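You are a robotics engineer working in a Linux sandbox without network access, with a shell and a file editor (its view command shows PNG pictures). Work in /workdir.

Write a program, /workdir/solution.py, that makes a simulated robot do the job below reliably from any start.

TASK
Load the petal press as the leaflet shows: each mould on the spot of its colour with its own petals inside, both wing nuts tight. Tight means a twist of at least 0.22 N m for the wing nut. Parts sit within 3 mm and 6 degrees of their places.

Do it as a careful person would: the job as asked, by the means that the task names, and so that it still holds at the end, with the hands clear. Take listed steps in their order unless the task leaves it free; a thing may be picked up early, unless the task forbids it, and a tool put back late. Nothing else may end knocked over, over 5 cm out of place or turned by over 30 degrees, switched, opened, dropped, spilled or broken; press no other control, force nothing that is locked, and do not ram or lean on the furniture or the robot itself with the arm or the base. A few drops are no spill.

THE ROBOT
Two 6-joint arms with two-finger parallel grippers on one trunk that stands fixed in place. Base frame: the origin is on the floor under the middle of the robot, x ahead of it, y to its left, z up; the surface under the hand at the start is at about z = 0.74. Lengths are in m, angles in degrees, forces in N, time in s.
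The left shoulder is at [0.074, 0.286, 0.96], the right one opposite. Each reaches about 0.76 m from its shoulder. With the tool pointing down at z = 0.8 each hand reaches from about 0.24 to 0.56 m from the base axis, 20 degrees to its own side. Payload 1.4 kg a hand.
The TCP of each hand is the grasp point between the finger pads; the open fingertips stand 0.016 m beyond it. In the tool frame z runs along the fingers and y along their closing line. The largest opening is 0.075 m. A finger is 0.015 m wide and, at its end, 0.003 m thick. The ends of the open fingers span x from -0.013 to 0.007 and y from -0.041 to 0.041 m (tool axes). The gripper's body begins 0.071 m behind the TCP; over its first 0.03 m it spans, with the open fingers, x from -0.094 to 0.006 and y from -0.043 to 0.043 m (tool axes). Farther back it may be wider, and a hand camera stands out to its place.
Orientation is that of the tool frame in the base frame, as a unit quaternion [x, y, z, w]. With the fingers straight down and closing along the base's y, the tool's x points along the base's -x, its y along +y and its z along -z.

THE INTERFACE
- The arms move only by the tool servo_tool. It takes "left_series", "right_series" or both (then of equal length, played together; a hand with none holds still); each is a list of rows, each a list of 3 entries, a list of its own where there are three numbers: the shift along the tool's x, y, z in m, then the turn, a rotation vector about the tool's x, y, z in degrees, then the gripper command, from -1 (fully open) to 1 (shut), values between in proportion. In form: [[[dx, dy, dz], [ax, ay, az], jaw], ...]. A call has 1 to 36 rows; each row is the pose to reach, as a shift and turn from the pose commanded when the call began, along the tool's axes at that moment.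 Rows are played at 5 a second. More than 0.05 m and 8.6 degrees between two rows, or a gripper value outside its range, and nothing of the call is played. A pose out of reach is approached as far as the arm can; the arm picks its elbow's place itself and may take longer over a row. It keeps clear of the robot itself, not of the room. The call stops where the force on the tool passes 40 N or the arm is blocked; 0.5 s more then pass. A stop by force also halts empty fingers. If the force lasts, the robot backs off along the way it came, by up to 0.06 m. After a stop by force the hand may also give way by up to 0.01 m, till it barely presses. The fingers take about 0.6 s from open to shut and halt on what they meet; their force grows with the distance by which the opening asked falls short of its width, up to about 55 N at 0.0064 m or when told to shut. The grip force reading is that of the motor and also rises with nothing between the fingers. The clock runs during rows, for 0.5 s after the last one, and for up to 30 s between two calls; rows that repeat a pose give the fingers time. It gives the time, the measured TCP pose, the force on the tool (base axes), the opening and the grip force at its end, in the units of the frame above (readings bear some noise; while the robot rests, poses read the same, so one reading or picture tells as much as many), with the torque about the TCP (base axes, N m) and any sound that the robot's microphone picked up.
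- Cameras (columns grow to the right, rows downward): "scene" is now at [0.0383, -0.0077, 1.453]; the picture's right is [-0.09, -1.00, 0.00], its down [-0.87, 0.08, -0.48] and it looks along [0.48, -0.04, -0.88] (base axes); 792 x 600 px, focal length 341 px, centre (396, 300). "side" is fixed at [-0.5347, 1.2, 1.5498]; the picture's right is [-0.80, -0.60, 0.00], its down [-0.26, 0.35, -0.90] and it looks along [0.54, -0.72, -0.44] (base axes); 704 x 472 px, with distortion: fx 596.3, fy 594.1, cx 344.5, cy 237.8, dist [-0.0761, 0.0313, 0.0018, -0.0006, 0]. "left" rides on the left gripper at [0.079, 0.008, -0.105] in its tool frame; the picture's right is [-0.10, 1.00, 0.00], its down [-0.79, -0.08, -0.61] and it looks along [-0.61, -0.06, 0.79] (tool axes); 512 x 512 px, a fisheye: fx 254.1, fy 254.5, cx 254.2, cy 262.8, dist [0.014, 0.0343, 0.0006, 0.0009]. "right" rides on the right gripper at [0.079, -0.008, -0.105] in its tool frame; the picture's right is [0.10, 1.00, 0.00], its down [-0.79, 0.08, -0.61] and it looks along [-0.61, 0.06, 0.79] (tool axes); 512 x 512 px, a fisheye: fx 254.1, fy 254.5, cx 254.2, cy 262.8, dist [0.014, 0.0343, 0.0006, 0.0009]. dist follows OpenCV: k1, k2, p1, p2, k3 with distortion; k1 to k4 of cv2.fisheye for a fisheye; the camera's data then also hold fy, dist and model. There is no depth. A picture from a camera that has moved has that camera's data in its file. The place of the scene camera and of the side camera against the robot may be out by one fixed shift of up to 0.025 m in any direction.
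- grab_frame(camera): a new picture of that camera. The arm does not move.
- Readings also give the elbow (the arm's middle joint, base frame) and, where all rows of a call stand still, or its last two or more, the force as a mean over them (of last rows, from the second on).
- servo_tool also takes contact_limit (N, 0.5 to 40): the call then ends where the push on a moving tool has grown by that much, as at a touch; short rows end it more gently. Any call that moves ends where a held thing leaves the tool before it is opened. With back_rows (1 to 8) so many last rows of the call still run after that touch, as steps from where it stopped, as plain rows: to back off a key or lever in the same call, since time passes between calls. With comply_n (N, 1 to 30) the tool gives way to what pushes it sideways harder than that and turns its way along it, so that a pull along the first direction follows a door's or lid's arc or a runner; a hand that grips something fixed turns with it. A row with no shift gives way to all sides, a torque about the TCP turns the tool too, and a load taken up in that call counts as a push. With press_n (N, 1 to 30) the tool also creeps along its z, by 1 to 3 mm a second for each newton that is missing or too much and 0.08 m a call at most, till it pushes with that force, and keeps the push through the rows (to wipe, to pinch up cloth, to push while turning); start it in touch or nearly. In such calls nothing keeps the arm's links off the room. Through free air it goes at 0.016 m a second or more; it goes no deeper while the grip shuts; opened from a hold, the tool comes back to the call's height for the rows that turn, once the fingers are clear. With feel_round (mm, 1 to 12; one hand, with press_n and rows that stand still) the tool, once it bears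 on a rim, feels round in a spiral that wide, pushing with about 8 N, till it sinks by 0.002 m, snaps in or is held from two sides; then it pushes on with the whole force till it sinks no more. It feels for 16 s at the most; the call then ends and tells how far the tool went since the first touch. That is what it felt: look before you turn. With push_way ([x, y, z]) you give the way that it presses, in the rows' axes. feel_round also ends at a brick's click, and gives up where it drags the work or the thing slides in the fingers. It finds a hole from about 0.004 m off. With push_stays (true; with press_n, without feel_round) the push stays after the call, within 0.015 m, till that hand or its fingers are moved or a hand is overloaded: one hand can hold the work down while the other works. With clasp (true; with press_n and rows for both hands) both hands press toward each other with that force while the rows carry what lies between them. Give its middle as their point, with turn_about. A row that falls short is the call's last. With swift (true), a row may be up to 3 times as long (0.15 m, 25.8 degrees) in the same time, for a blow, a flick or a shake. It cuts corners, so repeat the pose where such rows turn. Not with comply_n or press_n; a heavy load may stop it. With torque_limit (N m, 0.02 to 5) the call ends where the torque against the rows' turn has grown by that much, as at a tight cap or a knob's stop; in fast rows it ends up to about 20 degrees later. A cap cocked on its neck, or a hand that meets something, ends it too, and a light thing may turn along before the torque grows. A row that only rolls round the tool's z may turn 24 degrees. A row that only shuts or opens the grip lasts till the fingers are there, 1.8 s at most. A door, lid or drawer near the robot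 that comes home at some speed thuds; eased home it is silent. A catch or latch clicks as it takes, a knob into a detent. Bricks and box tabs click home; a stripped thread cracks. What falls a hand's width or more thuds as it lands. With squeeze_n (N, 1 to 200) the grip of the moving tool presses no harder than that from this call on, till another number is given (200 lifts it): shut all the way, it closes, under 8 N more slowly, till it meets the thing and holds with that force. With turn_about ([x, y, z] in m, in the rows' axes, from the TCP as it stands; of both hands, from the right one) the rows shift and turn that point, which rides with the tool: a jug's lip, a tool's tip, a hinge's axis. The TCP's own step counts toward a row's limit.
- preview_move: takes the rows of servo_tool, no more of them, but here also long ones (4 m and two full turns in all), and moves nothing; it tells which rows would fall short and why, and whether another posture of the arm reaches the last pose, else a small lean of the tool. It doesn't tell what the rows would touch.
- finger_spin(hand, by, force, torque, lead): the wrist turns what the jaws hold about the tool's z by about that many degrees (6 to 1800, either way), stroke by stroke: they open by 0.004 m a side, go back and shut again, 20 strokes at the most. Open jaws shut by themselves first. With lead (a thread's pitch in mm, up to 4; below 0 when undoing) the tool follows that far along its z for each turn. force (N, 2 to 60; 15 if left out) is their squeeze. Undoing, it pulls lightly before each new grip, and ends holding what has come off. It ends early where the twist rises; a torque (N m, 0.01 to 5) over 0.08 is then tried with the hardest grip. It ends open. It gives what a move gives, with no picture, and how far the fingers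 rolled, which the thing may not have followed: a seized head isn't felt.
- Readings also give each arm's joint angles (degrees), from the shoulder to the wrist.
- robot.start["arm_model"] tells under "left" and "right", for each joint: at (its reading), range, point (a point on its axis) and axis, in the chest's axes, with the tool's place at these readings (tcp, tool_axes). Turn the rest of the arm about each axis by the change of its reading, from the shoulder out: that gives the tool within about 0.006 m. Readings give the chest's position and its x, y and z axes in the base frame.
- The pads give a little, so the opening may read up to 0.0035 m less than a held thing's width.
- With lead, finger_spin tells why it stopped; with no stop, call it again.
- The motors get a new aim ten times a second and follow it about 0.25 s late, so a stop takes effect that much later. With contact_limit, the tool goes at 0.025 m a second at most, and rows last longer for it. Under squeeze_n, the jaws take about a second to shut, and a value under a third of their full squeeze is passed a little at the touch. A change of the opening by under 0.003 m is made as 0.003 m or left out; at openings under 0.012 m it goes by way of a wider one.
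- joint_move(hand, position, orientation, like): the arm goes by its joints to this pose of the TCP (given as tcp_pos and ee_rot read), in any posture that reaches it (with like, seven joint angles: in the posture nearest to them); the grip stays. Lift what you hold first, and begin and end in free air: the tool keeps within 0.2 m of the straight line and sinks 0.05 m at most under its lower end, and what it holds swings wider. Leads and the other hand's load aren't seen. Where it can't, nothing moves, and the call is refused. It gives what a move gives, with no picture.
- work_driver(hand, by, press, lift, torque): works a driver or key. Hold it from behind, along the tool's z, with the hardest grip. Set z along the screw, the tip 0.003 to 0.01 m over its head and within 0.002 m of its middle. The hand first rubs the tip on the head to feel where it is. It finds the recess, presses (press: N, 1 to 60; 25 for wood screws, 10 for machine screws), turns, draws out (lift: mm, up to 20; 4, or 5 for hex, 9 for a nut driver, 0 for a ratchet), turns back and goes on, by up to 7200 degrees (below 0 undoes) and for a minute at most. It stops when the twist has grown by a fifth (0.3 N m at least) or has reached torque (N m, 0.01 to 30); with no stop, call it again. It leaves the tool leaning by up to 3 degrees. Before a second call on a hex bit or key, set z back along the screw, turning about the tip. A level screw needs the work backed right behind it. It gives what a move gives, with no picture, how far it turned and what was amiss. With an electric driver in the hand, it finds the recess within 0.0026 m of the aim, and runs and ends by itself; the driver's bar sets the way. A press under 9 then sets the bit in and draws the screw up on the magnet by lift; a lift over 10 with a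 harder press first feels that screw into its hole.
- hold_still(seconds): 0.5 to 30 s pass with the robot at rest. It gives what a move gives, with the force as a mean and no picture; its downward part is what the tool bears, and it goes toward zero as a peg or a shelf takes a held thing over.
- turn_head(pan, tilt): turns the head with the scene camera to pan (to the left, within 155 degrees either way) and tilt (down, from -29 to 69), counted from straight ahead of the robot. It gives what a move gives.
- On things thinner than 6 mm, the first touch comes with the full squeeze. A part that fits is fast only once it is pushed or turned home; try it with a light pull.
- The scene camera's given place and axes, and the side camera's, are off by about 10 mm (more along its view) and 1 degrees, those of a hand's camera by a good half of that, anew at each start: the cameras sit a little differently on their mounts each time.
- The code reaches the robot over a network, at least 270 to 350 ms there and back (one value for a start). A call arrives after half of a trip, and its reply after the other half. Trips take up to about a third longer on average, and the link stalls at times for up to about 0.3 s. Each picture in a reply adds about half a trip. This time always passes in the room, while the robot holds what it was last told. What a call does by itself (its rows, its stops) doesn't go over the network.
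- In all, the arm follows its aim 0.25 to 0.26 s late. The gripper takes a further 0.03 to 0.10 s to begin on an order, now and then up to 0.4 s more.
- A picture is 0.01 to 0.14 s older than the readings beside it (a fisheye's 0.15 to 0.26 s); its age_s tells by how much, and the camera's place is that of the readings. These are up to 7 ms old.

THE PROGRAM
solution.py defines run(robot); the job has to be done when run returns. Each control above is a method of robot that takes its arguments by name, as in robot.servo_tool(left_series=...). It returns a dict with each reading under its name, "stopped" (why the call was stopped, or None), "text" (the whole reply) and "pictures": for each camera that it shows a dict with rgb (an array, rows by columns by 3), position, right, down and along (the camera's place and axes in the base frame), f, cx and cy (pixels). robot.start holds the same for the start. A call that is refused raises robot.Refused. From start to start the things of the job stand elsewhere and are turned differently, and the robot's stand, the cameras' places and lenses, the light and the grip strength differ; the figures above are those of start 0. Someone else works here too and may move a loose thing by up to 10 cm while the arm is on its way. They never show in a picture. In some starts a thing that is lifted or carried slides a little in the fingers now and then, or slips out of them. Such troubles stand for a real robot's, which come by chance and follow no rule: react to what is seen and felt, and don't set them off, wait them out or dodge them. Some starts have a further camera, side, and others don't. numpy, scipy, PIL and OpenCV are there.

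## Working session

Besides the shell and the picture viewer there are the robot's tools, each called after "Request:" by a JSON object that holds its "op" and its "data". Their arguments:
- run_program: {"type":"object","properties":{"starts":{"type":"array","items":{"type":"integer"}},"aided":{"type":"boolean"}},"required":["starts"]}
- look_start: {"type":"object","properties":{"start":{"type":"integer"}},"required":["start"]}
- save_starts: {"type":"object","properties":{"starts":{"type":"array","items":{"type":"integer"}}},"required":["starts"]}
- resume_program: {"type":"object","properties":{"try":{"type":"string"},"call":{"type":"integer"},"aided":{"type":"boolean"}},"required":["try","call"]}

Start 0 reads:
t: 0.0
left_tcp_pos: [0.2693, 0.0431, 0.9876]
left_ee_rot: [0.003, 1.0, -0.01, 0.002]
left_wrist_force: [-0.4, 0.5, 0.2]
left_moment: [-0.03, -0.03, 0.04]
left_width: 0.075
left_grip_force: 0.1
left_joint angles: [45.1, 18.9, 0.0, 80.7, 79.5, 89.3, 44.9]
left_elbow: [0.1341, 0.225, 1.2101]
right_tcp_pos: [0.3101, -0.2445, 1.0124]
right_ee_rot: [-0.001, 1.0, 0.006, 0.004]
right_wrist_force: [-0.7, -1.7, -0.1]
right_moment: [0.0, 0.02, -0.02]
right_width: 0.075
right_grip_force: 0.0
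right_joint angles: [10.4, 5.7, 0.0, 91.2, 82.5, 89.4, 10.3]
right_elbow: [0.105, -0.2918, 1.223]
chest position: [-0.0, 0.0001, 0.96]
chest axes: [[1.0, 0.0, 0.0], [0.0, 1.0, 0.0], [0.0, 0.0, 1.0]]
head pan, tilt: [-5.2, 61.2]
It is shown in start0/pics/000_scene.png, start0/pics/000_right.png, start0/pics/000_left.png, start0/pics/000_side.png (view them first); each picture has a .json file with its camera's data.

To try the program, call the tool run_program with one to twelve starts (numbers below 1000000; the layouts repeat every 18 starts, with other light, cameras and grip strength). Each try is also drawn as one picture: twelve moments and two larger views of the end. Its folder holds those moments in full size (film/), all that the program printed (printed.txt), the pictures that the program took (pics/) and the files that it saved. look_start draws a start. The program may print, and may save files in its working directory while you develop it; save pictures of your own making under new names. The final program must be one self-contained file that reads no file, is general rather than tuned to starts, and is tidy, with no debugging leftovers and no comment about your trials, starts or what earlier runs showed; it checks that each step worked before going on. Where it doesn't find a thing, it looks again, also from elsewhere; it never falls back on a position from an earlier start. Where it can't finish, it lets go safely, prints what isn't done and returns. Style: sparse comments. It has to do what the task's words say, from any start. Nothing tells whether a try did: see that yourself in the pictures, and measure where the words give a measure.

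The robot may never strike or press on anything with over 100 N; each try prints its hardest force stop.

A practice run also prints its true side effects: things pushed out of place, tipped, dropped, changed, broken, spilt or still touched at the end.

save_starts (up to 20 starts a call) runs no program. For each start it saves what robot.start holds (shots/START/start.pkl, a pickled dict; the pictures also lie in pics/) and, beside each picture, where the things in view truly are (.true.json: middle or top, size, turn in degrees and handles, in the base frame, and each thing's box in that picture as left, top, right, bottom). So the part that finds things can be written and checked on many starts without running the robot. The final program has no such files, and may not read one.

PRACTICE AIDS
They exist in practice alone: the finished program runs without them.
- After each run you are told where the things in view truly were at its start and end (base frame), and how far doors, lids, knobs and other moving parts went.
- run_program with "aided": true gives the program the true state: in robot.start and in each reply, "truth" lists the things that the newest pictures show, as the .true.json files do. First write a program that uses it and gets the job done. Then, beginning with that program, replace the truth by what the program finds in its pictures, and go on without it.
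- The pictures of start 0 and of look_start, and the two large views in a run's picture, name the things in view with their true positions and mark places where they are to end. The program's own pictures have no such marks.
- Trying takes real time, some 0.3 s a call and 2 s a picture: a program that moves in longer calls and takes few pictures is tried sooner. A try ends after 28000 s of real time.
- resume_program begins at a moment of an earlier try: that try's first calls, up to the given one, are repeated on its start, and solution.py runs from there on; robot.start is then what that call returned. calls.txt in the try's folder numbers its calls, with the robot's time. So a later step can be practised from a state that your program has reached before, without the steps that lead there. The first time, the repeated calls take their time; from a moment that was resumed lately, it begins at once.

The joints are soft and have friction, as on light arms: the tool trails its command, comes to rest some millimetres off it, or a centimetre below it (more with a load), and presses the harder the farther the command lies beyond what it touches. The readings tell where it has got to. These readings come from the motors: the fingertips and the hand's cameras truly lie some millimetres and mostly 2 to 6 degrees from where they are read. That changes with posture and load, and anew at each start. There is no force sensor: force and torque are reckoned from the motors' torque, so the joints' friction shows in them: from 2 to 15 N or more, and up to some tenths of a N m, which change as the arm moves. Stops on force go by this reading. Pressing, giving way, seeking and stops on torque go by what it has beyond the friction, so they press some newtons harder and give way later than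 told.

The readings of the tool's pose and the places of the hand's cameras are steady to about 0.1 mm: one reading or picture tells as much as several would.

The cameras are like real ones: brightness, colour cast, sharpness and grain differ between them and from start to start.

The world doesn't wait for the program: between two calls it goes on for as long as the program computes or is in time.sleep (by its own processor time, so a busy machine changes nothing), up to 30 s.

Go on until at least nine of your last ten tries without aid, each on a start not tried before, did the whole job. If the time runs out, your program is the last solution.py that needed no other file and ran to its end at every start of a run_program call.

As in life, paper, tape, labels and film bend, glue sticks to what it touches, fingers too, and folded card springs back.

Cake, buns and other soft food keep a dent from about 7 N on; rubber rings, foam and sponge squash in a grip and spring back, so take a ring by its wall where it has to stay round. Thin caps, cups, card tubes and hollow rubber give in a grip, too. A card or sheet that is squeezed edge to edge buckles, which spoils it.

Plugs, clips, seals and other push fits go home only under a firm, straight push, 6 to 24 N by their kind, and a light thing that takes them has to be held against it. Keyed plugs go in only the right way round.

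```bash
cd /workdir; ls -laR . | head -50; cat start0/pics/*.json; nproc; free -g; python -V
```

```text
.:
total 16
drwxr-xr-x  4 agent agent 4096 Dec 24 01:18 .
drwxr-xr-x 22 root  root  4096 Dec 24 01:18 ..
drwxr-xr-x  2 agent agent 4096 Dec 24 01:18 pics
drwxr-xr-x  3 agent agent 4096 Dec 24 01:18 start0

./pics:
total 8
drwxr-xr-x 2 agent agent 4096 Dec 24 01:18 .
drwxr-xr-x 4 agent agent 4096 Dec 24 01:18 ..

./start0:
total 12
drwxr-xr-x 3 agent agent 4096 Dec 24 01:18 .
drwxr-xr-x 4 agent agent 4096 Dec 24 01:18 ..
drwxr-xr-x 2 agent agent 4096 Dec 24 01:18 pics

./start0/pics:
total 1880
drwxr-xr-x 2 agent agent   4096 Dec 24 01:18 .
drwxr-xr-x 3 agent agent   4096 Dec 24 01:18 ..
-rw-r--r-- 1 agent agent    274 Jan  1  1970 000_left.json
-rw-r--r-- 1 agent agent 402965 Jan  1  1970 000_left.png
-rw-r--r-- 1 agent agent    273 Jan  1  1970 000_right.json
-rw-r--r-- 1 agent agent 403796 Jan  1  1970 000_right.png
-rw-r--r-- 1 agent agent    196 Jan  1  1970 000_scene.json
-rw-r--r-- 1 agent agent 560164 Jan  1  1970 000_scene.png
-rw-r--r-- 1 agent agent    276 Jan  1  1970 000_side.json
-rw-r--r-- 1 agent agent 524834 Jan  1  1970 000_side.png
{"position": [0.1899, 0.0516, 1.0918], "right": [0.1006, 0.9948, -0.0175], "down": [0.7847, -0.0686, 0.6161], "along": [0.6117, -0.0758, -0.7875], "f": 254.1, "cx": 254.2, "cy": 262.8, "fy": 254.5, "dist": [0.014, 0.0343, 0.0006, 0.0009], "model": "fisheye", "age_s": 0.165}{"position": [0.2294, -0.2532, 1.1178], "right": [-0.1006, 0.9949, 0.0125], "down": [0.7811, 0.0712, 0.6202], "along": [0.6162, 0.0721, -0.7843], "f": 254.1, "cx": 254.2, "cy": 262.8, "fy": 254.5, "dist": [0.014, 0.0343, 0.0006, 0.0009], "model": "fisheye", "age_s": 0.236}{"position": [0.0383, -0.0077, 1.453], "right": [-0.0904, -0.9959, 0.0], "down": [-0.8726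, 0.0792, -0.482], "along": [0.48, -0.0436, -0.8762], "f": 340.8, "cx": 396.0, "cy": 300.0, "age_s": 0.107}{"position": [-0.5347, 1.2, 1.5498], "right": [-0.8001, -0.5999, 0.0], "down": [-0.2641, 0.3522, -0.8979], "along": [0.5386, -0.7184, -0.4403], "f": 596.3, "cx": 344.5, "cy": 237.8, "fy": 594.1, "dist": [-0.0761, 0.0313, 0.0018, -0.0006, 0], "model": "radial", "age_s": 0.104}2
               total        used        free      shared  buff/cache   available
Mem:               3           0           3           0           0           3
Swap:              0           0           0
Python 3.13.15
```

View /workdir/start0/pics/000_scene.png

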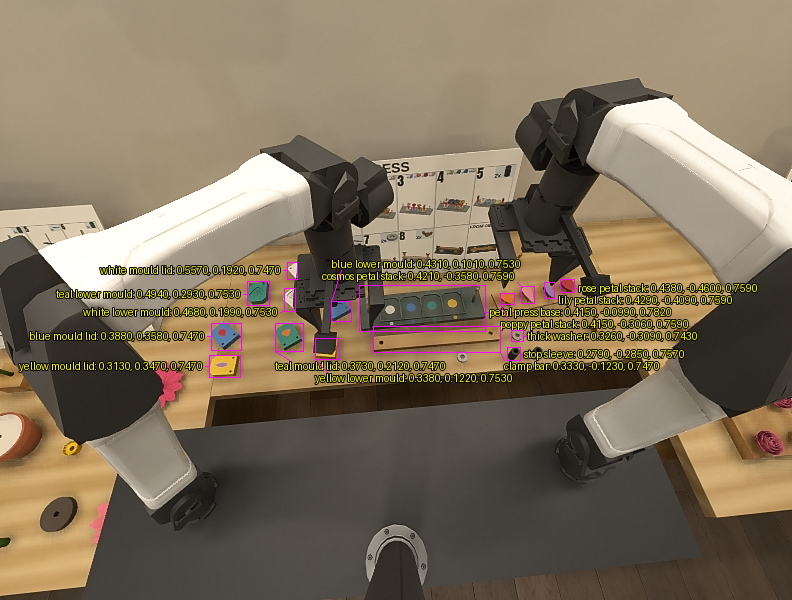

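View /workdir/start0/pics/000_right.png

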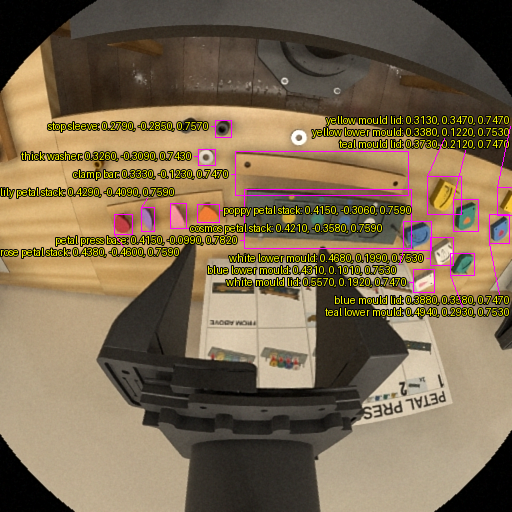

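View /workdir/start0/pics/000_left.png

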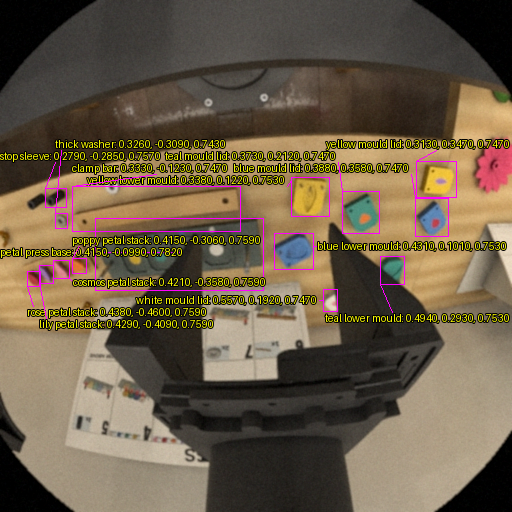

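View /workdir/start0/pics/000_side.png

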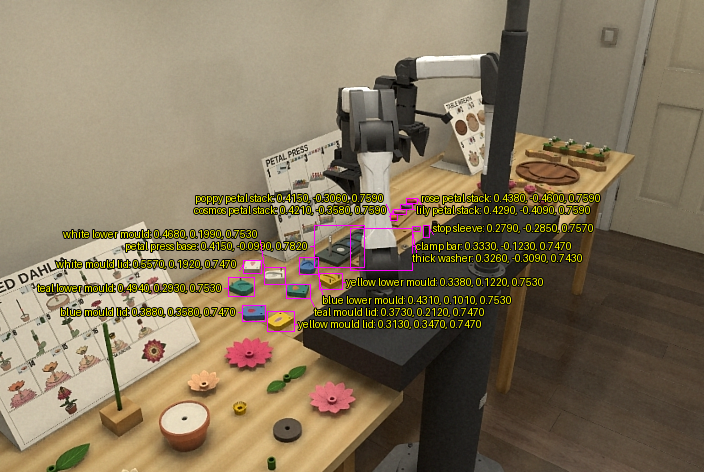

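Request:
{"op": "save_starts", "data": {"starts": [0,1,2,3,4,5,6,7,8,9,10,11,12,13,14,15,16,17]}}

```text
shots/0: start.pkl, pics/000_scene.true.json, pics/000_right.true.json, pics/000_left.true.json, pics/000_side.true.json
shots/1: start.pkl, pics/000_scene.true.json, pics/000_right.true.json, pics/000_left.true.json, pics/000_side.true.json
shots/2: start.pkl, pics/000_scene.true.json, pics/000_right.true.json, pics/000_left.true.json, pics/000_side.true.json
shots/3: start.pkl, pics/000_scene.true.json, pics/000_right.true.json, pics/000_left.true.json, pics/000_side.true.json
shots/4: start.pkl, pics/000_scene.true.json, pics/000_right.true.json, pics/000_left.true.json, pics/000_side.true.json
shots/5: start.pkl, pics/000_scene.true.json, pics/000_right.true.json, pics/000_left.true.json, pics/000_side.true.json
shots/6: start.pkl, pics/000_scene.true.json, pics/000_right.true.json, pics/000_left.true.json, pics/000_side.true.json
shots/7: start.pkl, pics/000_scene.true.json, pics/000_right.true.json, pics/000_left.true.json, pics/000_side.true.json
shots/8: start.pkl, pics/000_scene.true.json, pics/000_right.true.json, pics/000_left.true.json, pics/000_side.true.json
shots/9: start.pkl, pics/000_scene.true.json, pics/000_right.true.json, pics/000_left.true.json, pics/000_side.true.json
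shots/10: start.pkl, pics/000_scene.true.json, pics/000_right.true.json, pics/000_left.true.json, pics/000_side.true.json
shots/11: start.pkl, pics/000_scene.true.json, pics/000_right.true.json, pics/000_left.true.json, pics/000_side.true.json
shots/12: start.pkl, pics/000_scene.true.json, pics/000_right.true.json, pics/000_left.true.json, pics/000_side.true.json
shots/13: start.pkl, pics/000_scene.true.json, pics/000_right.true.json, pics/000_left.true.json, pics/000_side.true.json
shots/14: start.pkl, pics/000_scene.true.json, pics/000_right.true.json, pics/000_left.true.json, pics/000_side.true.json
shots/15: start.pkl, pics/000_scene.true.json, pics/000_right.true.json, pics/000_left.true.json, pics/000_side.true.json
shots/16: start.pkl, pics/000_scene.true.json, pics/000_right.true.json, pics/000_left.true.json, pics/000_side.true.json
shots/17: start.pkl, pics/000_scene.true.json, pics/000_right.true.json, pics/000_left.true.json, pics/000_side.true.json
```

```bash
cd /workdir; ls shots/0 shots/0/pics; cat shots/0/pics/000_scene.true.json; echo; python -c "
import pickle,numpy as np
d=pickle.load(open('shots/0/start.pkl','rb'))
for k,v in d.items():
    if k=='pictures':
        for c,p in v.items(): print(c,{a:(b if a!='rgb' else b.shape) for a,b in p.items()})
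    else: print(k,repr(v))
"; pip list 2>/dev/null
```

```text
shots/0:
pics
start.pkl

shots/0/pics:
000_left.json
000_left.png
000_left.true.json
000_right.json
000_right.png
000_right.true.json
000_scene.json
000_scene.png
000_scene.true.json
000_side.json
000_side.png
000_side.true.json
{"time_s": 0.0, "things": [{"name": "petal press base", "centre": [0.415, -0.099, 0.782], "size": [0.29, 0.085, 0.084], "yaw": -89.0, "tilt": 0, "foot_top_z": [0.74, 0.824], "box": [359, 285, 485, 331]}, {"name": "white lower mould", "centre": [0.468, 0.199, 0.753], "size": [0.044, 0.054, 0.027], "yaw": -45.0, "tilt": 0, "foot_top_z": [0.74, 0.767], "box": [284, 288, 295, 311]}, {"name": "cosmos petal stack", "centre": [0.421, -0.358, 0.759], "size": [0.024, 0.042, 0.007], "yaw": -82.0, "tilt": 0, "foot_top_z": [0.756, 0.763], "box": [521, 286, 534, 303]}, {"name": "white mould lid", "centre": [0.557, 0.192, 0.747], "size": [0.044, 0.054, 0.014], "yaw": -143.0, "tilt": 0, "foot_top_z": [0.74, 0.754], "box": [287, 262, 297, 279]}, {"name": "blue lower mould", "centre": [0.431, 0.101, 0.753], "size": [0.044, 0.054, 0.027], "yaw": 27.0, "tilt": 0, "foot_top_z": [0.74, 0.767], "box": [331, 301, 351, 321]}, {"name": "rose petal stack", "centre": [0.438, -0.46, 0.759], "size": [0.031, 0.035, 0.007], "yaw": -82.0, "tilt": 0, "foot_top_z": [0.756, 0.763], "box": [560, 279, 574, 292]}, {"name": "blue mould lid", "centre": [0.388, 0.358, 0.747], "size": [0.044, 0.054, 0.014], "yaw": -47.0, "tilt": 0, "foot_top_z": [0.74, 0.754], "box": [211, 323, 241, 350]}, {"name": "teal lower mould", "centre": [0.494, 0.293, 0.753], "size": [0.044, 0.054, 0.027], "yaw": 92.0, "tilt": 0, "foot_top_z": [0.74, 0.767], "box": [247, 281, 269, 305]}, {"name": "poppy petal stack", "centre": [0.415, -0.306, 0.759],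 "size": [0.034, 0.027, 0.007], "yaw": -82.0, "tilt": 0, "foot_top_z": [0.756, 0.763], "box": [500, 293, 514, 304]}, {"name": "teal mould lid", "centre": [0.373, 0.212, 0.747], "size": [0.044, 0.054, 0.014], "yaw": -62.0, "tilt": 0, "foot_top_z": [0.74, 0.754], "box": [275, 323, 303, 351]}, {"name": "yellow lower mould", "centre": [0.338, 0.122, 0.753], "size": [0.044, 0.054, 0.027], "yaw": -98.0, "tilt": 0, "foot_top_z": [0.74, 0.767], "box": [315, 338, 339, 359]}, {"name": "lily petal stack", "centre": [0.429, -0.409, 0.759], "size": [0.017, 0.043, 0.007], "yaw": -82.0, "tilt": 0, "foot_top_z": [0.756, 0.763], "box": [544, 282, 554, 298]}, {"name": "yellow mould lid", "centre": [0.313, 0.347, 0.747], "size": [0.044, 0.054, 0.014], "yaw": -3.0, "tilt": 0, "foot_top_z": [0.74, 0.754], "box": [209, 355, 240, 377]}, {"name": "clamp bar", "centre": [0.333, -0.123, 0.747], "size": [0.284, 0.032, 0.014], "yaw": -90.0, "tilt": 0, "foot_top_z": [0.74, 0.754], "box": [373, 326, 500, 352]}, {"name": "stop sleeve", "centre": [0.279, -0.285, 0.757], "size": [0.018, 0.018, 0.034], "yaw": 20.0, "tilt": 0, "foot_top_z": [0.74, 0.774], "box": [507, 347, 520, 360]}, {"name": "thick washer", "centre": [0.326, -0.309, 0.743], "size": [0.024, 0.024, 0.006], "yaw": -65.0, "tilt": 0, "foot_top_z": [0.74, 0.746], "box": [511, 330, 523, 341]}]}
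stopped None
text 't: 0.0\nleft_tcp_pos: [0.2693, 0.0431, 0.9876]\nleft_ee_rot: [0.003, 1.0, -0.01, 0.002]\nleft_wrist_force: [-0.4, 0.5, 0.2]\nleft_moment: [-0.03, -0.03, 0.04]\nleft_width: 0.075\nleft_grip_force: 0.1\nleft_joint angles: [45.1, 18.9, 0.0, 80.7, 79.5, 89.3, 44.9]\nleft_elbow: [0.1341, 0.225, 1.2101]\nright_tcp_pos: [0.3101, -0.2445, 1.0124]\nright_ee_rot: [-0.001, 1.0, 0.006, 0.004]\nright_wrist_force: [-0.7, -1.7, -0.1]\nright_moment: [0.0, 0.02, -0.02]\nright_width: 0.075\nright_grip_force: 0.0\nright_joint angles: [10.4, 5.7, 0.0, 91.2, 82.5, 89.4, 10.3]\nright_elbow: [0.105, -0.2918, 1.223]\nchest position: [-0.0, 0.0001, 0.96]\nchest axes: [[1.0, 0.0, 0.0], [0.0, 1.0, 0.0], [0.0, 0.0, 1.0]]\nhead pan, tilt: [-5.2, 61.2]'
t 0.0
left_tcp_pos [0.2693, 0.0431, 0.9876]
left_ee_rot [0.003, 1.0, -0.01, 0.002]
left_wrist_force [-0.4, 0.5, 0.2]
left_moment [-0.03, -0.03, 0.04]
left_width 0.075
left_grip_force 0.1
left_joint angles [45.1, 18.9, 0.0, 80.7, 79.5, 89.3, 44.9]
left_elbow [0.1341, 0.225, 1.2101]
right_tcp_pos [0.3101, -0.2445, 1.0124]
right_ee_rot [-0.001, 1.0, 0.006, 0.004]
right_wrist_force [-0.7, -1.7, -0.1]
right_moment [0.0, 0.02, -0.02]
right_width 0.075
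right_grip_force 0.0
right_joint angles [10.4, 5.7, 0.0, 91.2, 82.5, 89.4, 10.3]
right_elbow [0.105, -0.2918, 1.223]
chest position [-0.0, 0.0001, 0.96]
chest axes [[1.0, 0.0, 0.0], [0.0, 1.0, 0.0], [0.0, 0.0, 1.0]]
head pan, tilt [-5.2, 61.2]
scene {'position': array([ 0.0383, -0.0077,  1.453 ]), 'right': array([-0.0904, -0.9959,  0.    ]), 'down': array([-0.8726,  0.0792, -0.482 ]), 'along': array([ 0.48  , -0.0436, -0.8762]), 'f': 340.8, 'cx': 396.0, 'cy': 300.0, 'age_s': 0.107, 'rgb': (600, 792, 3)}
right {'position': array([ 0.2294, -0.2532,  1.1178]), 'right': array([-0.1006,  0.9949,  0.0125]), 'down': array([0.7811, 0.0712, 0.6202]), 'along': array([ 0.6162,  0.0721, -0.7843]), 'f': 254.1, 'cx': 254.2, 'cy': 262.8, 'fy': 254.5, 'dist': array([0.014 , 0.0343, 0.0006, 0.0009]), 'model': 'fisheye', 'age_s': 0.236, 'rgb': (512, 512, 3)}
left {'position': array([0.1899, 0.0516, 1.0918]), 'right': array([ 0.1006,  0.9948, -0.0175]), 'down': array([ 0.7847, -0.0686,  0.6161]), 'along': array([ 0.6117, -0.0758, -0.7875]), 'f': 254.1, 'cx': 254.2, 'cy': 262.8, 'fy': 254.5, 'dist': array([0.014 , 0.0343, 0.0006, 0.0009]), 'model': 'fisheye', 'age_s': 0.165, 'rgb': (512, 512, 3)}
side {'position': array([-0.5347,  1.2   ,  1.5498]), 'right': array([-0.8001, -0.5999,  0.    ]), 'down': array([-0.2641,  0.3522, -0.8979]), 'along': array([ 0.5386, -0.7184, -0.4403]), 'f': 596.3, 'cx': 344.5, 'cy': 237.8, 'fy': 594.1, 'dist': array([-0.0761,  0.0313,  0.0018, -0.0006,  0.    ]), 'model': 'radial', 'age_s': 0.104, 'rgb': (472, 704, 3)}
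arm_model {'left': {'at': [45.13, 18.89, 0.0, 80.71, 79.49, 89.34, 44.88], 'range': [[-148.0, 173.0], [-88.0, 118.0], [0.0, 0.0], [2.0, 175.0], [-88.0, 88.0], [2.0, 178.0], [-118.0, 118.0]], 'point': [[0.06, 0.3, -0.0409], [0.0741, 0.2858, 0.0], [0.0741, 0.2858, 0.0], [0.1344, 0.2252, 0.2498], [0.3119, 0.0469, 0.268], [0.3406, 0.0181, 0.1947], [0.3128, 0.0454, 0.1587]], 'axis': [[0.0, 0.0, -1.0], [0.7087, 0.7055, 0.0], [0.0, 0.0, 0.0], [0.7087, 0.7055, 0.0], [0.7087, 0.7055, 0.0], [0.7054, -0.7087, 0.0157], [-0.003, 0.0192, 0.9998]], 'slides': [False, False, False, False, False, False, False], 'tcp': [0.2692, 0.0431, 0.0276], 'tool_axes': [[-1.0, 0.0044, -0.0031], [0.0045, 0.9998, -0.0192], [0.003, -0.0192, -0.9998]]}, 'right': {'at': [10.39, 5.67, 0.0, 91.16, 82.52, 89.4, 10.29], 'range': [[-148.0, 173.0], [-88.0, 118.0], [0.0, 0.0], [2.0, 175.0], [-88.0, 88.0], [2.0, 178.0], [-118.0, 118.0]], 'point': [[0.06, -0.3, -0.0409], [0.0797, -0.2964, 0.0], [0.0797, -0.2964, 0.0], [0.1053, -0.2917, 0.2627], [0.3516, -0.2465, 0.2931], [0.3913, -0.2393, 0.2196], [0.3528, -0.246, 0.1839]], 'axis': [[0.0, 0.0, 1.0], [-0.1803, 0.9836, 0.0], [0.0, 0.0, 0.0], [-0.1803, 0.9836, 0.0], [-0.1803, 0.9836, 0.0], [-0.9836, -0.1803, -0.0113], [0.0092, 0.0123, -0.9999]], 'slides': [False, False, False, False, False, False, False], 'tcp': [0.31, -0.2444, 0.0525], 'tool_axes': [[-1.0, -0.0017, -0.0092], [-0.0018, 0.9999, 0.0123], [0.0092, 0.0123, -0.9999]]}}
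```

```bash
cd /workdir; cat > sumstarts.py <<'E'
import json,glob,pickle,sys
for s in map(int,sys.argv[1:]):
    d=pickle.load(open(f'shots/{s}/start.pkl','rb'))
    T={}
    for f in glob.glob(f'shots/{s}/pics/*.true.json'):
        for t in json.load(open(f))['things']:
            T[(t['name'],tuple(t['centre']))]=t
    print('== start',s,d['left_tcp_pos'],d['right_tcp_pos'],d['head pan, tilt'],d['chest position'],{c:(p['rgb'].shape[:2],p['f'],p.get('model')) for c,p in d['pictures'].items()})
    for k in sorted(T):
        t=T[k];print('  ',t['name'],t['centre'],t['size'],t['yaw'],t['tilt'],{a:b for a,b in t.items() if a not in('name','centre','size','yaw','tilt','box','foot_top_z')})
E
python sumstarts.py 0 1 2 3 4 5; python -c "
import cv2,scipy,numpy,PIL;print(cv2.__version__,scipy.__version__,numpy.__version__,PIL.__version__)"; python -c "import matplotlib"; which gcc g++ cc
```

```text
== start 0 [0.2693, 0.0431, 0.9876] [0.3101, -0.2445, 1.0124] [-5.2, 61.2] [-0.0, 0.0001, 0.96] {'scene': ((600, 792), 340.8, None), 'right': ((512, 512), 254.1, 'fisheye'), 'left': ((512, 512), 254.1, 'fisheye'), 'side': ((472, 704), 596.3, 'radial')}
   blue lower mould [0.431, 0.101, 0.753] [0.044, 0.054, 0.027] 27.0 0 {}
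   blue mould lid [0.388, 0.358, 0.747] [0.044, 0.054, 0.014] -47.0 0 {}
   clamp bar [0.333, -0.123, 0.747] [0.284, 0.032, 0.014] -90.0 0 {}
   cosmos petal stack [0.421, -0.358, 0.759] [0.024, 0.042, 0.007] -82.0 0 {}
   lily petal stack [0.429, -0.409, 0.759] [0.017, 0.043, 0.007] -82.0 0 {}
   petal press base [0.415, -0.099, 0.782] [0.29, 0.085, 0.084] -89.0 0 {}
   poppy petal stack [0.415, -0.306, 0.759] [0.034, 0.027, 0.007] -82.0 0 {}
   rose petal stack [0.438, -0.46, 0.759] [0.031, 0.035, 0.007] -82.0 0 {}
   stop sleeve [0.279, -0.285, 0.757] [0.018, 0.018, 0.034] 20.0 0 {}
   teal lower mould [0.494, 0.293, 0.753] [0.044, 0.054, 0.027] 92.0 0 {}
   teal mould lid [0.373, 0.212, 0.747] [0.044, 0.054, 0.014] -62.0 0 {}
   thick washer [0.326, -0.309, 0.743] [0.024, 0.024, 0.006] -65.0 0 {}
   white lower mould [0.468, 0.199, 0.753] [0.044, 0.054, 0.027] -45.0 0 {}
   white mould lid [0.557, 0.192, 0.747] [0.044, 0.054, 0.014] -143.0 0 {}
   yellow lower mould [0.338, 0.122, 0.753] [0.044, 0.054, 0.027] -98.0 0 {}
   yellow mould lid [0.313, 0.347, 0.747] [0.044, 0.054, 0.014] -3.0 0 {}
== start 1 [0.3046, 0.1302, 0.9615] [0.3141, -0.1158, 0.9619] [5.5, 62.2] [0.0, -0.0001, 0.9601] {'scene': ((600, 792), 302.0, None), 'right': ((512, 512), 254.1, 'fisheye'), 'left': ((512, 512), 254.1, 'fisheye'), 'side': ((472, 704), 596.3, 'radial')}
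   blue lower mould [0.319, 0.323, 0.753] [0.044, 0.054, 0.027] 49.0 0 {}
   blue mould lid [0.428, 0.434, 0.747] [0.044, 0.054, 0.014] 60.0 0 {}
   clamp bar [0.307, -0.037, 0.747] [0.284, 0.032, 0.014] 94.0 0 {}
   cosmos petal stack [0.445, -0.267, 0.759] [0.024, 0.042, 0.007] -87.0 0 {}
   lily petal stack [0.448, -0.319, 0.759] [0.017, 0.043, 0.007] -87.0 0 {}
   petal press base [0.41, -0.017, 0.782] [0.29, 0.085, 0.084] 84.0 0 {}
   poppy petal stack [0.443, -0.215, 0.759] [0.034, 0.027, 0.007] -87.0 0 {}
   rose petal stack [0.452, -0.37, 0.759] [0.031, 0.035, 0.007] -87.0 0 {}
   stop sleeve [0.495, 0.063, 0.757] [0.018, 0.018, 0.034] 66.0 0 {}
   teal lower mould [0.441, 0.345, 0.753] [0.044, 0.054, 0.027] 100.0 0 {}
   teal mould lid [0.592, 0.425, 0.747] [0.044, 0.054, 0.014] -62.0 0 {}
   thick washer [0.325, -0.295, 0.743] [0.024, 0.024, 0.006] -148.0 0 {}
   white lower mould [0.518, 0.297, 0.753] [0.044, 0.054, 0.027] 25.0 0 {}
   white mould lid [0.318, 0.2, 0.747] [0.044, 0.054, 0.014] 143.0 0 {}
   yellow lower mould [0.429, 0.234, 0.753] [0.044, 0.054, 0.027] -29.0 0 {}
   yellow mould lid [0.342, 0.447, 0.747] [0.044, 0.054, 0.014] 24.0 0 {}
== start 2 [0.2747, 0.449, 0.9588] [0.2813, -0.1789, 1.028] [-6.2, 48.0] [-0.0001, 0.0, 0.9598] {'scene': ((600, 792), 345.0, None), 'right': ((512, 512), 254.1, 'fisheye'), 'left': ((512, 512), 254.1, 'fisheye'), 'side': ((472, 704), 596.3, 'radial')}
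   blue lower mould [0.565, 0.127, 0.753] [0.044, 0.054, 0.027] -100.0 0 {}
   blue mould lid [0.408, 0.389, 0.747] [0.044, 0.054, 0.014] -107.0 0 {}
   clamp bar [0.465, -0.031, 0.747] [0.284, 0.032, 0.014] -98.0 0 {}
   cosmos petal stack [0.525, -0.351, 0.759] [0.024, 0.042, 0.007] -75.0 0 {}
   lily petal stack [0.539, -0.402, 0.759] [0.017, 0.043, 0.007] -75.0 0 {}
   petal press base [0.561, -0.074, 0.782] [0.29, 0.085, 0.084] -92.0 0 {}
   poppy petal stack [0.513, -0.301, 0.759] [0.034, 0.027, 0.007] -75.0 0 {}
   rose petal stack [0.554, -0.451, 0.759] [0.031, 0.035, 0.007] -75.0 0 {}
   stop sleeve [0.389, -0.098, 0.757] [0.018, 0.018, 0.034] 127.0 0 {}
   teal lower mould [0.667, 0.235, 0.753] [0.044, 0.054, 0.027] 55.0 0 {}
   teal mould lid [0.655, 0.367, 0.747] [0.044, 0.054, 0.014] -28.0 0 {}
   thick washer [0.481, -0.219, 0.743] [0.024, 0.024, 0.006] -59.0 0 {}
   white lower mould [0.524, 0.377, 0.753] [0.044, 0.054, 0.027] 151.0 0 {}
   white mould lid [0.418, 0.161, 0.747] [0.044, 0.054, 0.014] -28.0 0 {}
   yellow lower mould [0.565, 0.235, 0.753] [0.044, 0.054, 0.027] -144.0 0 {}
   yellow mould lid [0.467, 0.243, 0.747] [0.044, 0.054, 0.014] -69.0 0 {}
== start 3 [0.2711, -0.0196, 0.9626] [0.2736, -0.284, 0.9914] [-11.6, 64.6] [0.0001, -0.0002, 0.96] {'scene': ((600, 792), 310.4, None), 'right': ((512, 512), 254.1, 'fisheye'), 'left': ((512, 512), 254.1, 'fisheye'), 'side': ((472, 704), 596.3, 'radial')}
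   blue lower mould [0.4, 0.035, 0.753] [0.044, 0.054, 0.027] -94.0 0 {}
   blue mould lid [0.34, 0.298, 0.747] [0.044, 0.054, 0.014] -76.0 0 {}
   clamp bar [0.234, 0.021, 0.747] [0.284, 0.032, 0.014] -90.0 0 {}
   cosmos petal stack [0.303, -0.422, 0.759] [0.024, 0.042, 0.007] -74.0 0 {}
   lily petal stack [0.318, -0.472, 0.759] [0.017, 0.043, 0.007] -74.0 0 {}
   petal press base [0.4, -0.15, 0.782] [0.29, 0.085, 0.084] -90.0 0 {}
   poppy petal stack [0.291, -0.372, 0.759] [0.034, 0.027, 0.007] -74.0 0 {}
   rose petal stack [0.333, -0.522, 0.759] [0.031, 0.035, 0.007] -74.0 0 {}
   stop sleeve [0.315, -0.154, 0.757] [0.018, 0.018, 0.034] -32.0 0 {}
   teal lower mould [0.44, 0.214, 0.753] [0.044, 0.054, 0.027] 158.0 0 {}
   teal mould lid [0.495, 0.114, 0.747] [0.044, 0.054, 0.014] -153.0 0 {}
   thick washer [0.218, -0.474, 0.743] [0.024, 0.024, 0.006] 43.0 0 {}
   white lower mould [0.487, 0.3, 0.753] [0.044, 0.054, 0.027] 155.0 0 {}
   white mould lid [0.29, -0.231, 0.747] [0.044, 0.054, 0.014] -20.0 0 {}
   yellow lower mould [0.387, 0.136, 0.753] [0.044, 0.054, 0.027] -88.0 0 {}
   yellow mould lid [0.308, 0.088, 0.747] [0.044, 0.054, 0.014] -140.0 0 {}
== start 4 [0.3221, 0.1004, 0.9609] [0.3528, -0.1782, 0.9608] [-10.3, 61.8] [0.0, -0.0, 0.9601] {'scene': ((600, 792), 363.1, None), 'right': ((512, 512), 254.1, 'fisheye'), 'left': ((512, 512), 254.1, 'fisheye'), 'side': ((472, 704), 506.2, 'radial')}
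   blue lower mould [0.408, 0.106, 0.753] [0.044, 0.054, 0.027] -97.0 0 {}
   blue mould lid [0.235, 0.359, 0.747] [0.044, 0.054, 0.014] -22.0 0 {}
   clamp bar [0.262, -0.126, 0.747] [0.284, 0.032, 0.014] -92.0 0 {}
   cosmos petal stack [0.34, -0.365, 0.759] [0.024, 0.042, 0.007] -83.0 0 {}
   lily petal stack [0.348, -0.416, 0.759] [0.017, 0.043, 0.007] -83.0 0 {}
   petal press base [0.408, -0.109, 0.782] [0.29, 0.085, 0.084] -89.0 0 {}
   poppy petal stack [0.335, -0.313, 0.759] [0.034, 0.027, 0.007] -83.0 0 {}
   rose petal stack [0.355, -0.468, 0.759] [0.031, 0.035, 0.007] -83.0 0 {}
   stop sleeve [0.248, -0.502, 0.757] [0.018, 0.018, 0.034] -48.0 0 {}
   teal lower mould [0.523, 0.258, 0.753] [0.044, 0.054, 0.027] -117.0 0 {}
   teal mould lid [0.292, 0.155, 0.747] [0.044, 0.054, 0.014] 125.0 0 {}
   thick washer [0.318, -0.178, 0.743] [0.024, 0.024, 0.006] 46.0 0 {}
   white lower mould [0.491, 0.115, 0.753] [0.044, 0.054, 0.027] -69.0 0 {}
   white mould lid [0.268, 0.258, 0.747] [0.044, 0.054, 0.014] 170.0 0 {}
   yellow lower mould [0.317, 0.353, 0.753] [0.044, 0.054, 0.027] -44.0 0 {}
   yellow mould lid [0.416, 0.198, 0.747] [0.044, 0.054, 0.014] 6.0 0 {}
== start 5 [0.2903, 0.4131, 0.9585] [0.2881, -0.1698, 1.0118] [-2.1, 57.0] [-0.0, -0.0001, 0.9598] {'scene': ((600, 792), 390.1, None), 'right': ((512, 512), 254.1, 'fisheye'), 'left': ((512, 512), 254.1, 'fisheye'), 'side': ((472, 704), 551.1, 'radial')}
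   blue lower mould [0.573, 0.193, 0.753] [0.044, 0.054, 0.027] -179.0 0 {}
   blue mould lid [0.392, 0.239, 0.747] [0.044, 0.054, 0.014] -67.0 0 {}
   clamp bar [0.431, -0.145, 0.747] [0.284, 0.032, 0.014] -89.0 0 {}
   cosmos petal stack [0.544, -0.394, 0.759] [0.024, 0.042, 0.007] -95.0 0 {}
   lily petal stack [0.541, -0.446, 0.759] [0.017, 0.043, 0.007] -95.0 0 {}
   petal press base [0.522, -0.111, 0.782] [0.29, 0.085, 0.084] -89.0 0 {}
   poppy petal stack [0.55, -0.342, 0.759] [0.034, 0.027, 0.007] -95.0 0 {}
   rose petal stack [0.537, -0.498, 0.759] [0.031, 0.035, 0.007] -95.0 0 {}
   stop sleeve [0.379, -0.097, 0.757] [0.018, 0.018, 0.034] -51.0 0 {}
   teal lower mould [0.48, 0.28, 0.753] [0.044, 0.054, 0.027] -115.0 0 {}
   teal mould lid [0.417, 0.153, 0.747] [0.044, 0.054, 0.014] 37.0 0 {}
   thick washer [0.394, -0.332, 0.743] [0.024, 0.024, 0.006] -6.0 0 {}
   white lower mould [0.593, 0.345, 0.753] [0.044, 0.054, 0.027] -50.0 0 {}
   white mould lid [0.42, 0.062, 0.747] [0.044, 0.054, 0.014] -78.0 0 {}
   yellow lower mould [0.664, 0.195, 0.753] [0.044, 0.054, 0.027] 137.0 0 {}
   yellow mould lid [0.554, 0.096, 0.747] [0.044, 0.054, 0.014] 86.0 0 {}
4.12.0 1.16.1 2.3.5 12.3.0Traceback (most recent call last):
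  File "<string>", line 1, in <module>
    import matplotlib
ModuleNotFoundError: No module named 'matplotlib'
which: no gcc in (/usr/local/sbin:/usr/local/bin:/usr/sbin:/usr/bin:/sbin:/bin)
which: no g++ in (/usr/local/sbin:/usr/local/bin:/usr/sbin:/usr/bin:/sbin:/bin)
which: no cc in (/usr/local/sbin:/usr/local/bin:/usr/sbin:/usr/bin:/sbin:/bin)
```

```bash
cd /workdir; python sumstarts.py $(seq 0 17) | grep -E "==|base|bar|nut"; python -c "
from PIL import Image
ims=[Image.open(f'shots/{s}/pics/000_scene.png').convert('RGB').resize((660,500)) for s in range(1,10)]
M=Image.new('RGB',(1980,1500))
for i,m in enumerate(ims): M.paste(m,(i%3*660,i//3*500))
M.save('m1.png')"
```

```text
== start 0 [0.2693, 0.0431, 0.9876] [0.3101, -0.2445, 1.0124] [-5.2, 61.2] [-0.0, 0.0001, 0.96] {'scene': ((600, 792), 340.8, None), 'right': ((512, 512), 254.1, 'fisheye'), 'left': ((512, 512), 254.1, 'fisheye'), 'side': ((472, 704), 596.3, 'radial')}
   clamp bar [0.333, -0.123, 0.747] [0.284, 0.032, 0.014] -90.0 0 {}
   petal press base [0.415, -0.099, 0.782] [0.29, 0.085, 0.084] -89.0 0 {}
== start 1 [0.3046, 0.1302, 0.9615] [0.3141, -0.1158, 0.9619] [5.5, 62.2] [0.0, -0.0001, 0.9601] {'scene': ((600, 792), 302.0, None), 'right': ((512, 512), 254.1, 'fisheye'), 'left': ((512, 512), 254.1, 'fisheye'), 'side': ((472, 704), 596.3, 'radial')}
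   clamp bar [0.307, -0.037, 0.747] [0.284, 0.032, 0.014] 94.0 0 {}
   petal press base [0.41, -0.017, 0.782] [0.29, 0.085, 0.084] 84.0 0 {}
== start 2 [0.2747, 0.449, 0.9588] [0.2813, -0.1789, 1.028] [-6.2, 48.0] [-0.0001, 0.0, 0.9598] {'scene': ((600, 792), 345.0, None), 'right': ((512, 512), 254.1, 'fisheye'), 'left': ((512, 512), 254.1, 'fisheye'), 'side': ((472, 704), 596.3, 'radial')}
   clamp bar [0.465, -0.031, 0.747] [0.284, 0.032, 0.014] -98.0 0 {}
   petal press base [0.561, -0.074, 0.782] [0.29, 0.085, 0.084] -92.0 0 {}
== start 3 [0.2711, -0.0196, 0.9626] [0.2736, -0.284, 0.9914] [-11.6, 64.6] [0.0001, -0.0002, 0.96] {'scene': ((600, 792), 310.4, None), 'right': ((512, 512), 254.1, 'fisheye'), 'left': ((512, 512), 254.1, 'fisheye'), 'side': ((472, 704), 596.3, 'radial')}
   clamp bar [0.234, 0.021, 0.747] [0.284, 0.032, 0.014] -90.0 0 {}
   petal press base [0.4, -0.15, 0.782] [0.29, 0.085, 0.084] -90.0 0 {}
== start 4 [0.3221, 0.1004, 0.9609] [0.3528, -0.1782, 0.9608] [-10.3, 61.8] [0.0, -0.0, 0.9601] {'scene': ((600, 792), 363.1, None), 'right': ((512, 512), 254.1, 'fisheye'), 'left': ((512, 512), 254.1, 'fisheye'), 'side': ((472, 704), 506.2, 'radial')}
   clamp bar [0.262, -0.126, 0.747] [0.284, 0.032, 0.014] -92.0 0 {}
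   petal press base [0.408, -0.109, 0.782] [0.29, 0.085, 0.084] -89.0 0 {}
== start 5 [0.2903, 0.4131, 0.9585] [0.2881, -0.1698, 1.0118] [-2.1, 57.0] [-0.0, -0.0001, 0.9598] {'scene': ((600, 792), 390.1, None), 'right': ((512, 512), 254.1, 'fisheye'), 'left': ((512, 512), 254.1, 'fisheye'), 'side': ((472, 704), 551.1, 'radial')}
   clamp bar [0.431, -0.145, 0.747] [0.284, 0.032, 0.014] -89.0 0 {}
   petal press base [0.522, -0.111, 0.782] [0.29, 0.085, 0.084] -89.0 0 {}
== start 6 [0.2985, 0.3955, 0.9771] [0.2066, -0.5185, 0.9589] [-4.5, 68.7] [-0.0, 0.0, 0.96] {'scene': ((600, 792), 296.9, None), 'right': ((512, 512), 254.1, 'fisheye'), 'left': ((512, 512), 254.1, 'fisheye'), 'side': ((472, 704), 502.4, 'radial')}
   clamp bar [0.368, -0.194, 0.747] [0.284, 0.032, 0.014] -88.0 0 {}
   petal press base [0.5, -0.15, 0.782] [0.29, 0.085, 0.084] -90.0 0 {}
== start 7 [0.2913, 0.4178, 0.959] [0.2243, -0.5064, 0.9593] [-13.2, 61.8] [-0.0001, 0.0001, 0.9601] {'scene': ((600, 792), 372.2, None), 'right': ((512, 512), 254.1, 'fisheye'), 'left': ((512, 512), 254.1, 'fisheye'), 'side': ((472, 704), 510.6, 'radial')}
   clamp bar [0.408, -0.113, 0.747] [0.284, 0.032, 0.014] 94.0 0 {}
   petal press base [0.508, -0.094, 0.782] [0.29, 0.085, 0.084] -88.0 0 {}
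== start 8 [0.3079, 0.1298, 0.9844] [0.3124, -0.1198, 0.9612] [2.4, 63.9] [0.0001, 0.0, 0.9601] {'scene': ((600, 792), 305.0, None), 'right': ((512, 512), 254.1, 'fisheye'), 'left': ((512, 512), 254.1, 'fisheye'), 'side': ((472, 704), 572.5, 'radial')}
   clamp bar [0.274, -0.059, 0.747] [0.284, 0.032, 0.014] -91.0 0 {}
   petal press base [0.414, -0.002, 0.782] [0.29, 0.085, 0.084] -89.0 0 {}
== start 9 [0.3295, 0.2188, 0.9596] [0.3215, -0.0965, 0.9604] [-1.0, 64.4] [-0.0001, 0.0001, 0.9601] {'scene': ((600, 792), 344.5, None), 'right': ((512, 512), 254.1, 'fisheye'), 'left': ((512, 512), 254.1, 'fisheye'), 'side': ((472, 704), 567.4, 'radial')}
   clamp bar [0.271, -0.019, 0.747] [0.284, 0.032, 0.014] -93.0 0 {}
   petal press base [0.404, 0.013, 0.782] [0.29, 0.085, 0.084] -89.0 0 {}
== start 10 [0.2753, 0.0026, 0.9615] [0.3217, -0.2299, 0.9852] [-11.6, 59.4] [0.0003, -0.0, 0.96] {'scene': ((600, 792), 367.0, None), 'right': ((512, 512), 254.1, 'fisheye'), 'left': ((512, 512), 254.1, 'fisheye'), 'side': ((472, 704), 572.4, 'radial')}
   clamp bar [0.348, -0.144, 0.747] [0.284, 0.032, 0.014] -95.0 0 {}
   petal press base [0.474, -0.161, 0.782] [0.29, 0.085, 0.084] -87.0 0 {}
== start 11 [0.3154, 0.1079, 0.9625] [0.3264, -0.2228, 0.9923] [-11.6, 64.9] [0.0001, -0.0001, 0.96] {'scene': ((600, 792), 400.2, None), 'right': ((512, 512), 254.1, 'fisheye'), 'left': ((512, 512), 254.1, 'fisheye'), 'side': ((472, 704), 596.3, 'radial')}
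   clamp bar [0.273, -0.163, 0.747] [0.284, 0.032, 0.014] -87.0 0 {}
   petal press base [0.405, -0.031, 0.782] [0.29, 0.085, 0.084] -96.0 0 {}
== start 12 [0.2681, 0.062, 0.9605] [0.3567, -0.2233, 0.9604] [-13.6, 62.1] [0.0, -0.0001, 0.96] {'scene': ((600, 792), 323.1, None), 'right': ((512, 512), 254.1, 'fisheye'), 'left': ((512, 512), 254.1, 'fisheye'), 'side': ((472, 704), 596.3, 'radial')}
   clamp bar [0.273, -0.109, 0.747] [0.284, 0.032, 0.014] -90.0 0 {}
   petal press base [0.381, -0.108, 0.782] [0.29, 0.085, 0.084] -94.0 0 {}
== start 13 [0.3073, 0.1299, 1.0057] [0.3262, -0.0832, 0.9615] [11.0, 59.4] [-0.0001, 0.0001, 0.9601] {'scene': ((600, 792), 298.3, None), 'right': ((512, 512), 254.1, 'fisheye'), 'left': ((512, 512), 254.1, 'fisheye'), 'side': ((472, 704), 532.8, 'radial')}
   clamp bar [0.403, 0.053, 0.747] [0.284, 0.032, 0.014] 89.0 0 {}
   petal press base [0.496, 0.042, 0.782] [0.29, 0.085, 0.084] -94.0 0 {}
== start 14 [0.3496, 0.1821, 0.9609] [0.2651, -0.4615, 0.9896] [12.8, 68.7] [-0.0002, 0.0, 0.96] {'scene': ((600, 792), 299.4, None), 'right': ((512, 512), 254.1, 'fisheye'), 'left': ((512, 512), 254.1, 'fisheye'), 'side': ((472, 704), 596.3, 'radial')}
   clamp bar [0.409, -0.044, 0.747] [0.284, 0.032, 0.014] 91.0 0 {}
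   petal press base [0.507, -0.006, 0.782] [0.29, 0.085, 0.084] -89.0 0 {}
== start 15 [0.2691, -0.0454, 0.9636] [0.2852, -0.3052, 1.0283] [-18.6, 60.1] [0.0001, -0.0001, 0.9599] {'scene': ((600, 792), 300.0, None), 'right': ((512, 512), 254.1, 'fisheye'), 'left': ((512, 512), 254.1, 'fisheye'), 'side': ((472, 704), 586.2, 'radial')}
   clamp bar [0.335, -0.17, 0.747] [0.284, 0.032, 0.014] -90.0 0 {}
   petal press base [0.417, -0.168, 0.782] [0.29, 0.085, 0.084] -92.0 0 {}
== start 16 [0.2847, 0.4289, 0.9589] [0.3554, -0.1749, 0.9604] [-0.7, 55.3] [0.0002, 0.0002, 0.96] {'scene': ((600, 792), 380.0, None), 'right': ((512, 512), 254.1, 'fisheye'), 'left': ((512, 512), 254.1, 'fisheye'), 'side': ((472, 704), 554.4, 'radial')}
   clamp bar [0.374, -0.057, 0.747] [0.284, 0.032, 0.014] 82.0 0 {}
   petal press base [0.488, -0.075, 0.782] [0.29, 0.085, 0.084] -98.0 0 {}
== start 17 [0.2756, 0.0096, 0.9616] [0.2999, -0.3074, 0.9598] [-11.4, 63.5] [-0.0001, -0.0001, 0.9601] {'scene': ((600, 792), 337.9, None), 'right': ((512, 512), 254.1, 'fisheye'), 'left': ((512, 512), 254.1, 'fisheye'), 'side': ((472, 704), 596.3, 'radial')}
   clamp bar [0.306, -0.195, 0.747] [0.284, 0.032, 0.014] -81.0 0 {}
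   petal press base [0.41, -0.184, 0.782] [0.29, 0.085, 0.084] -91.0 0 {}
```

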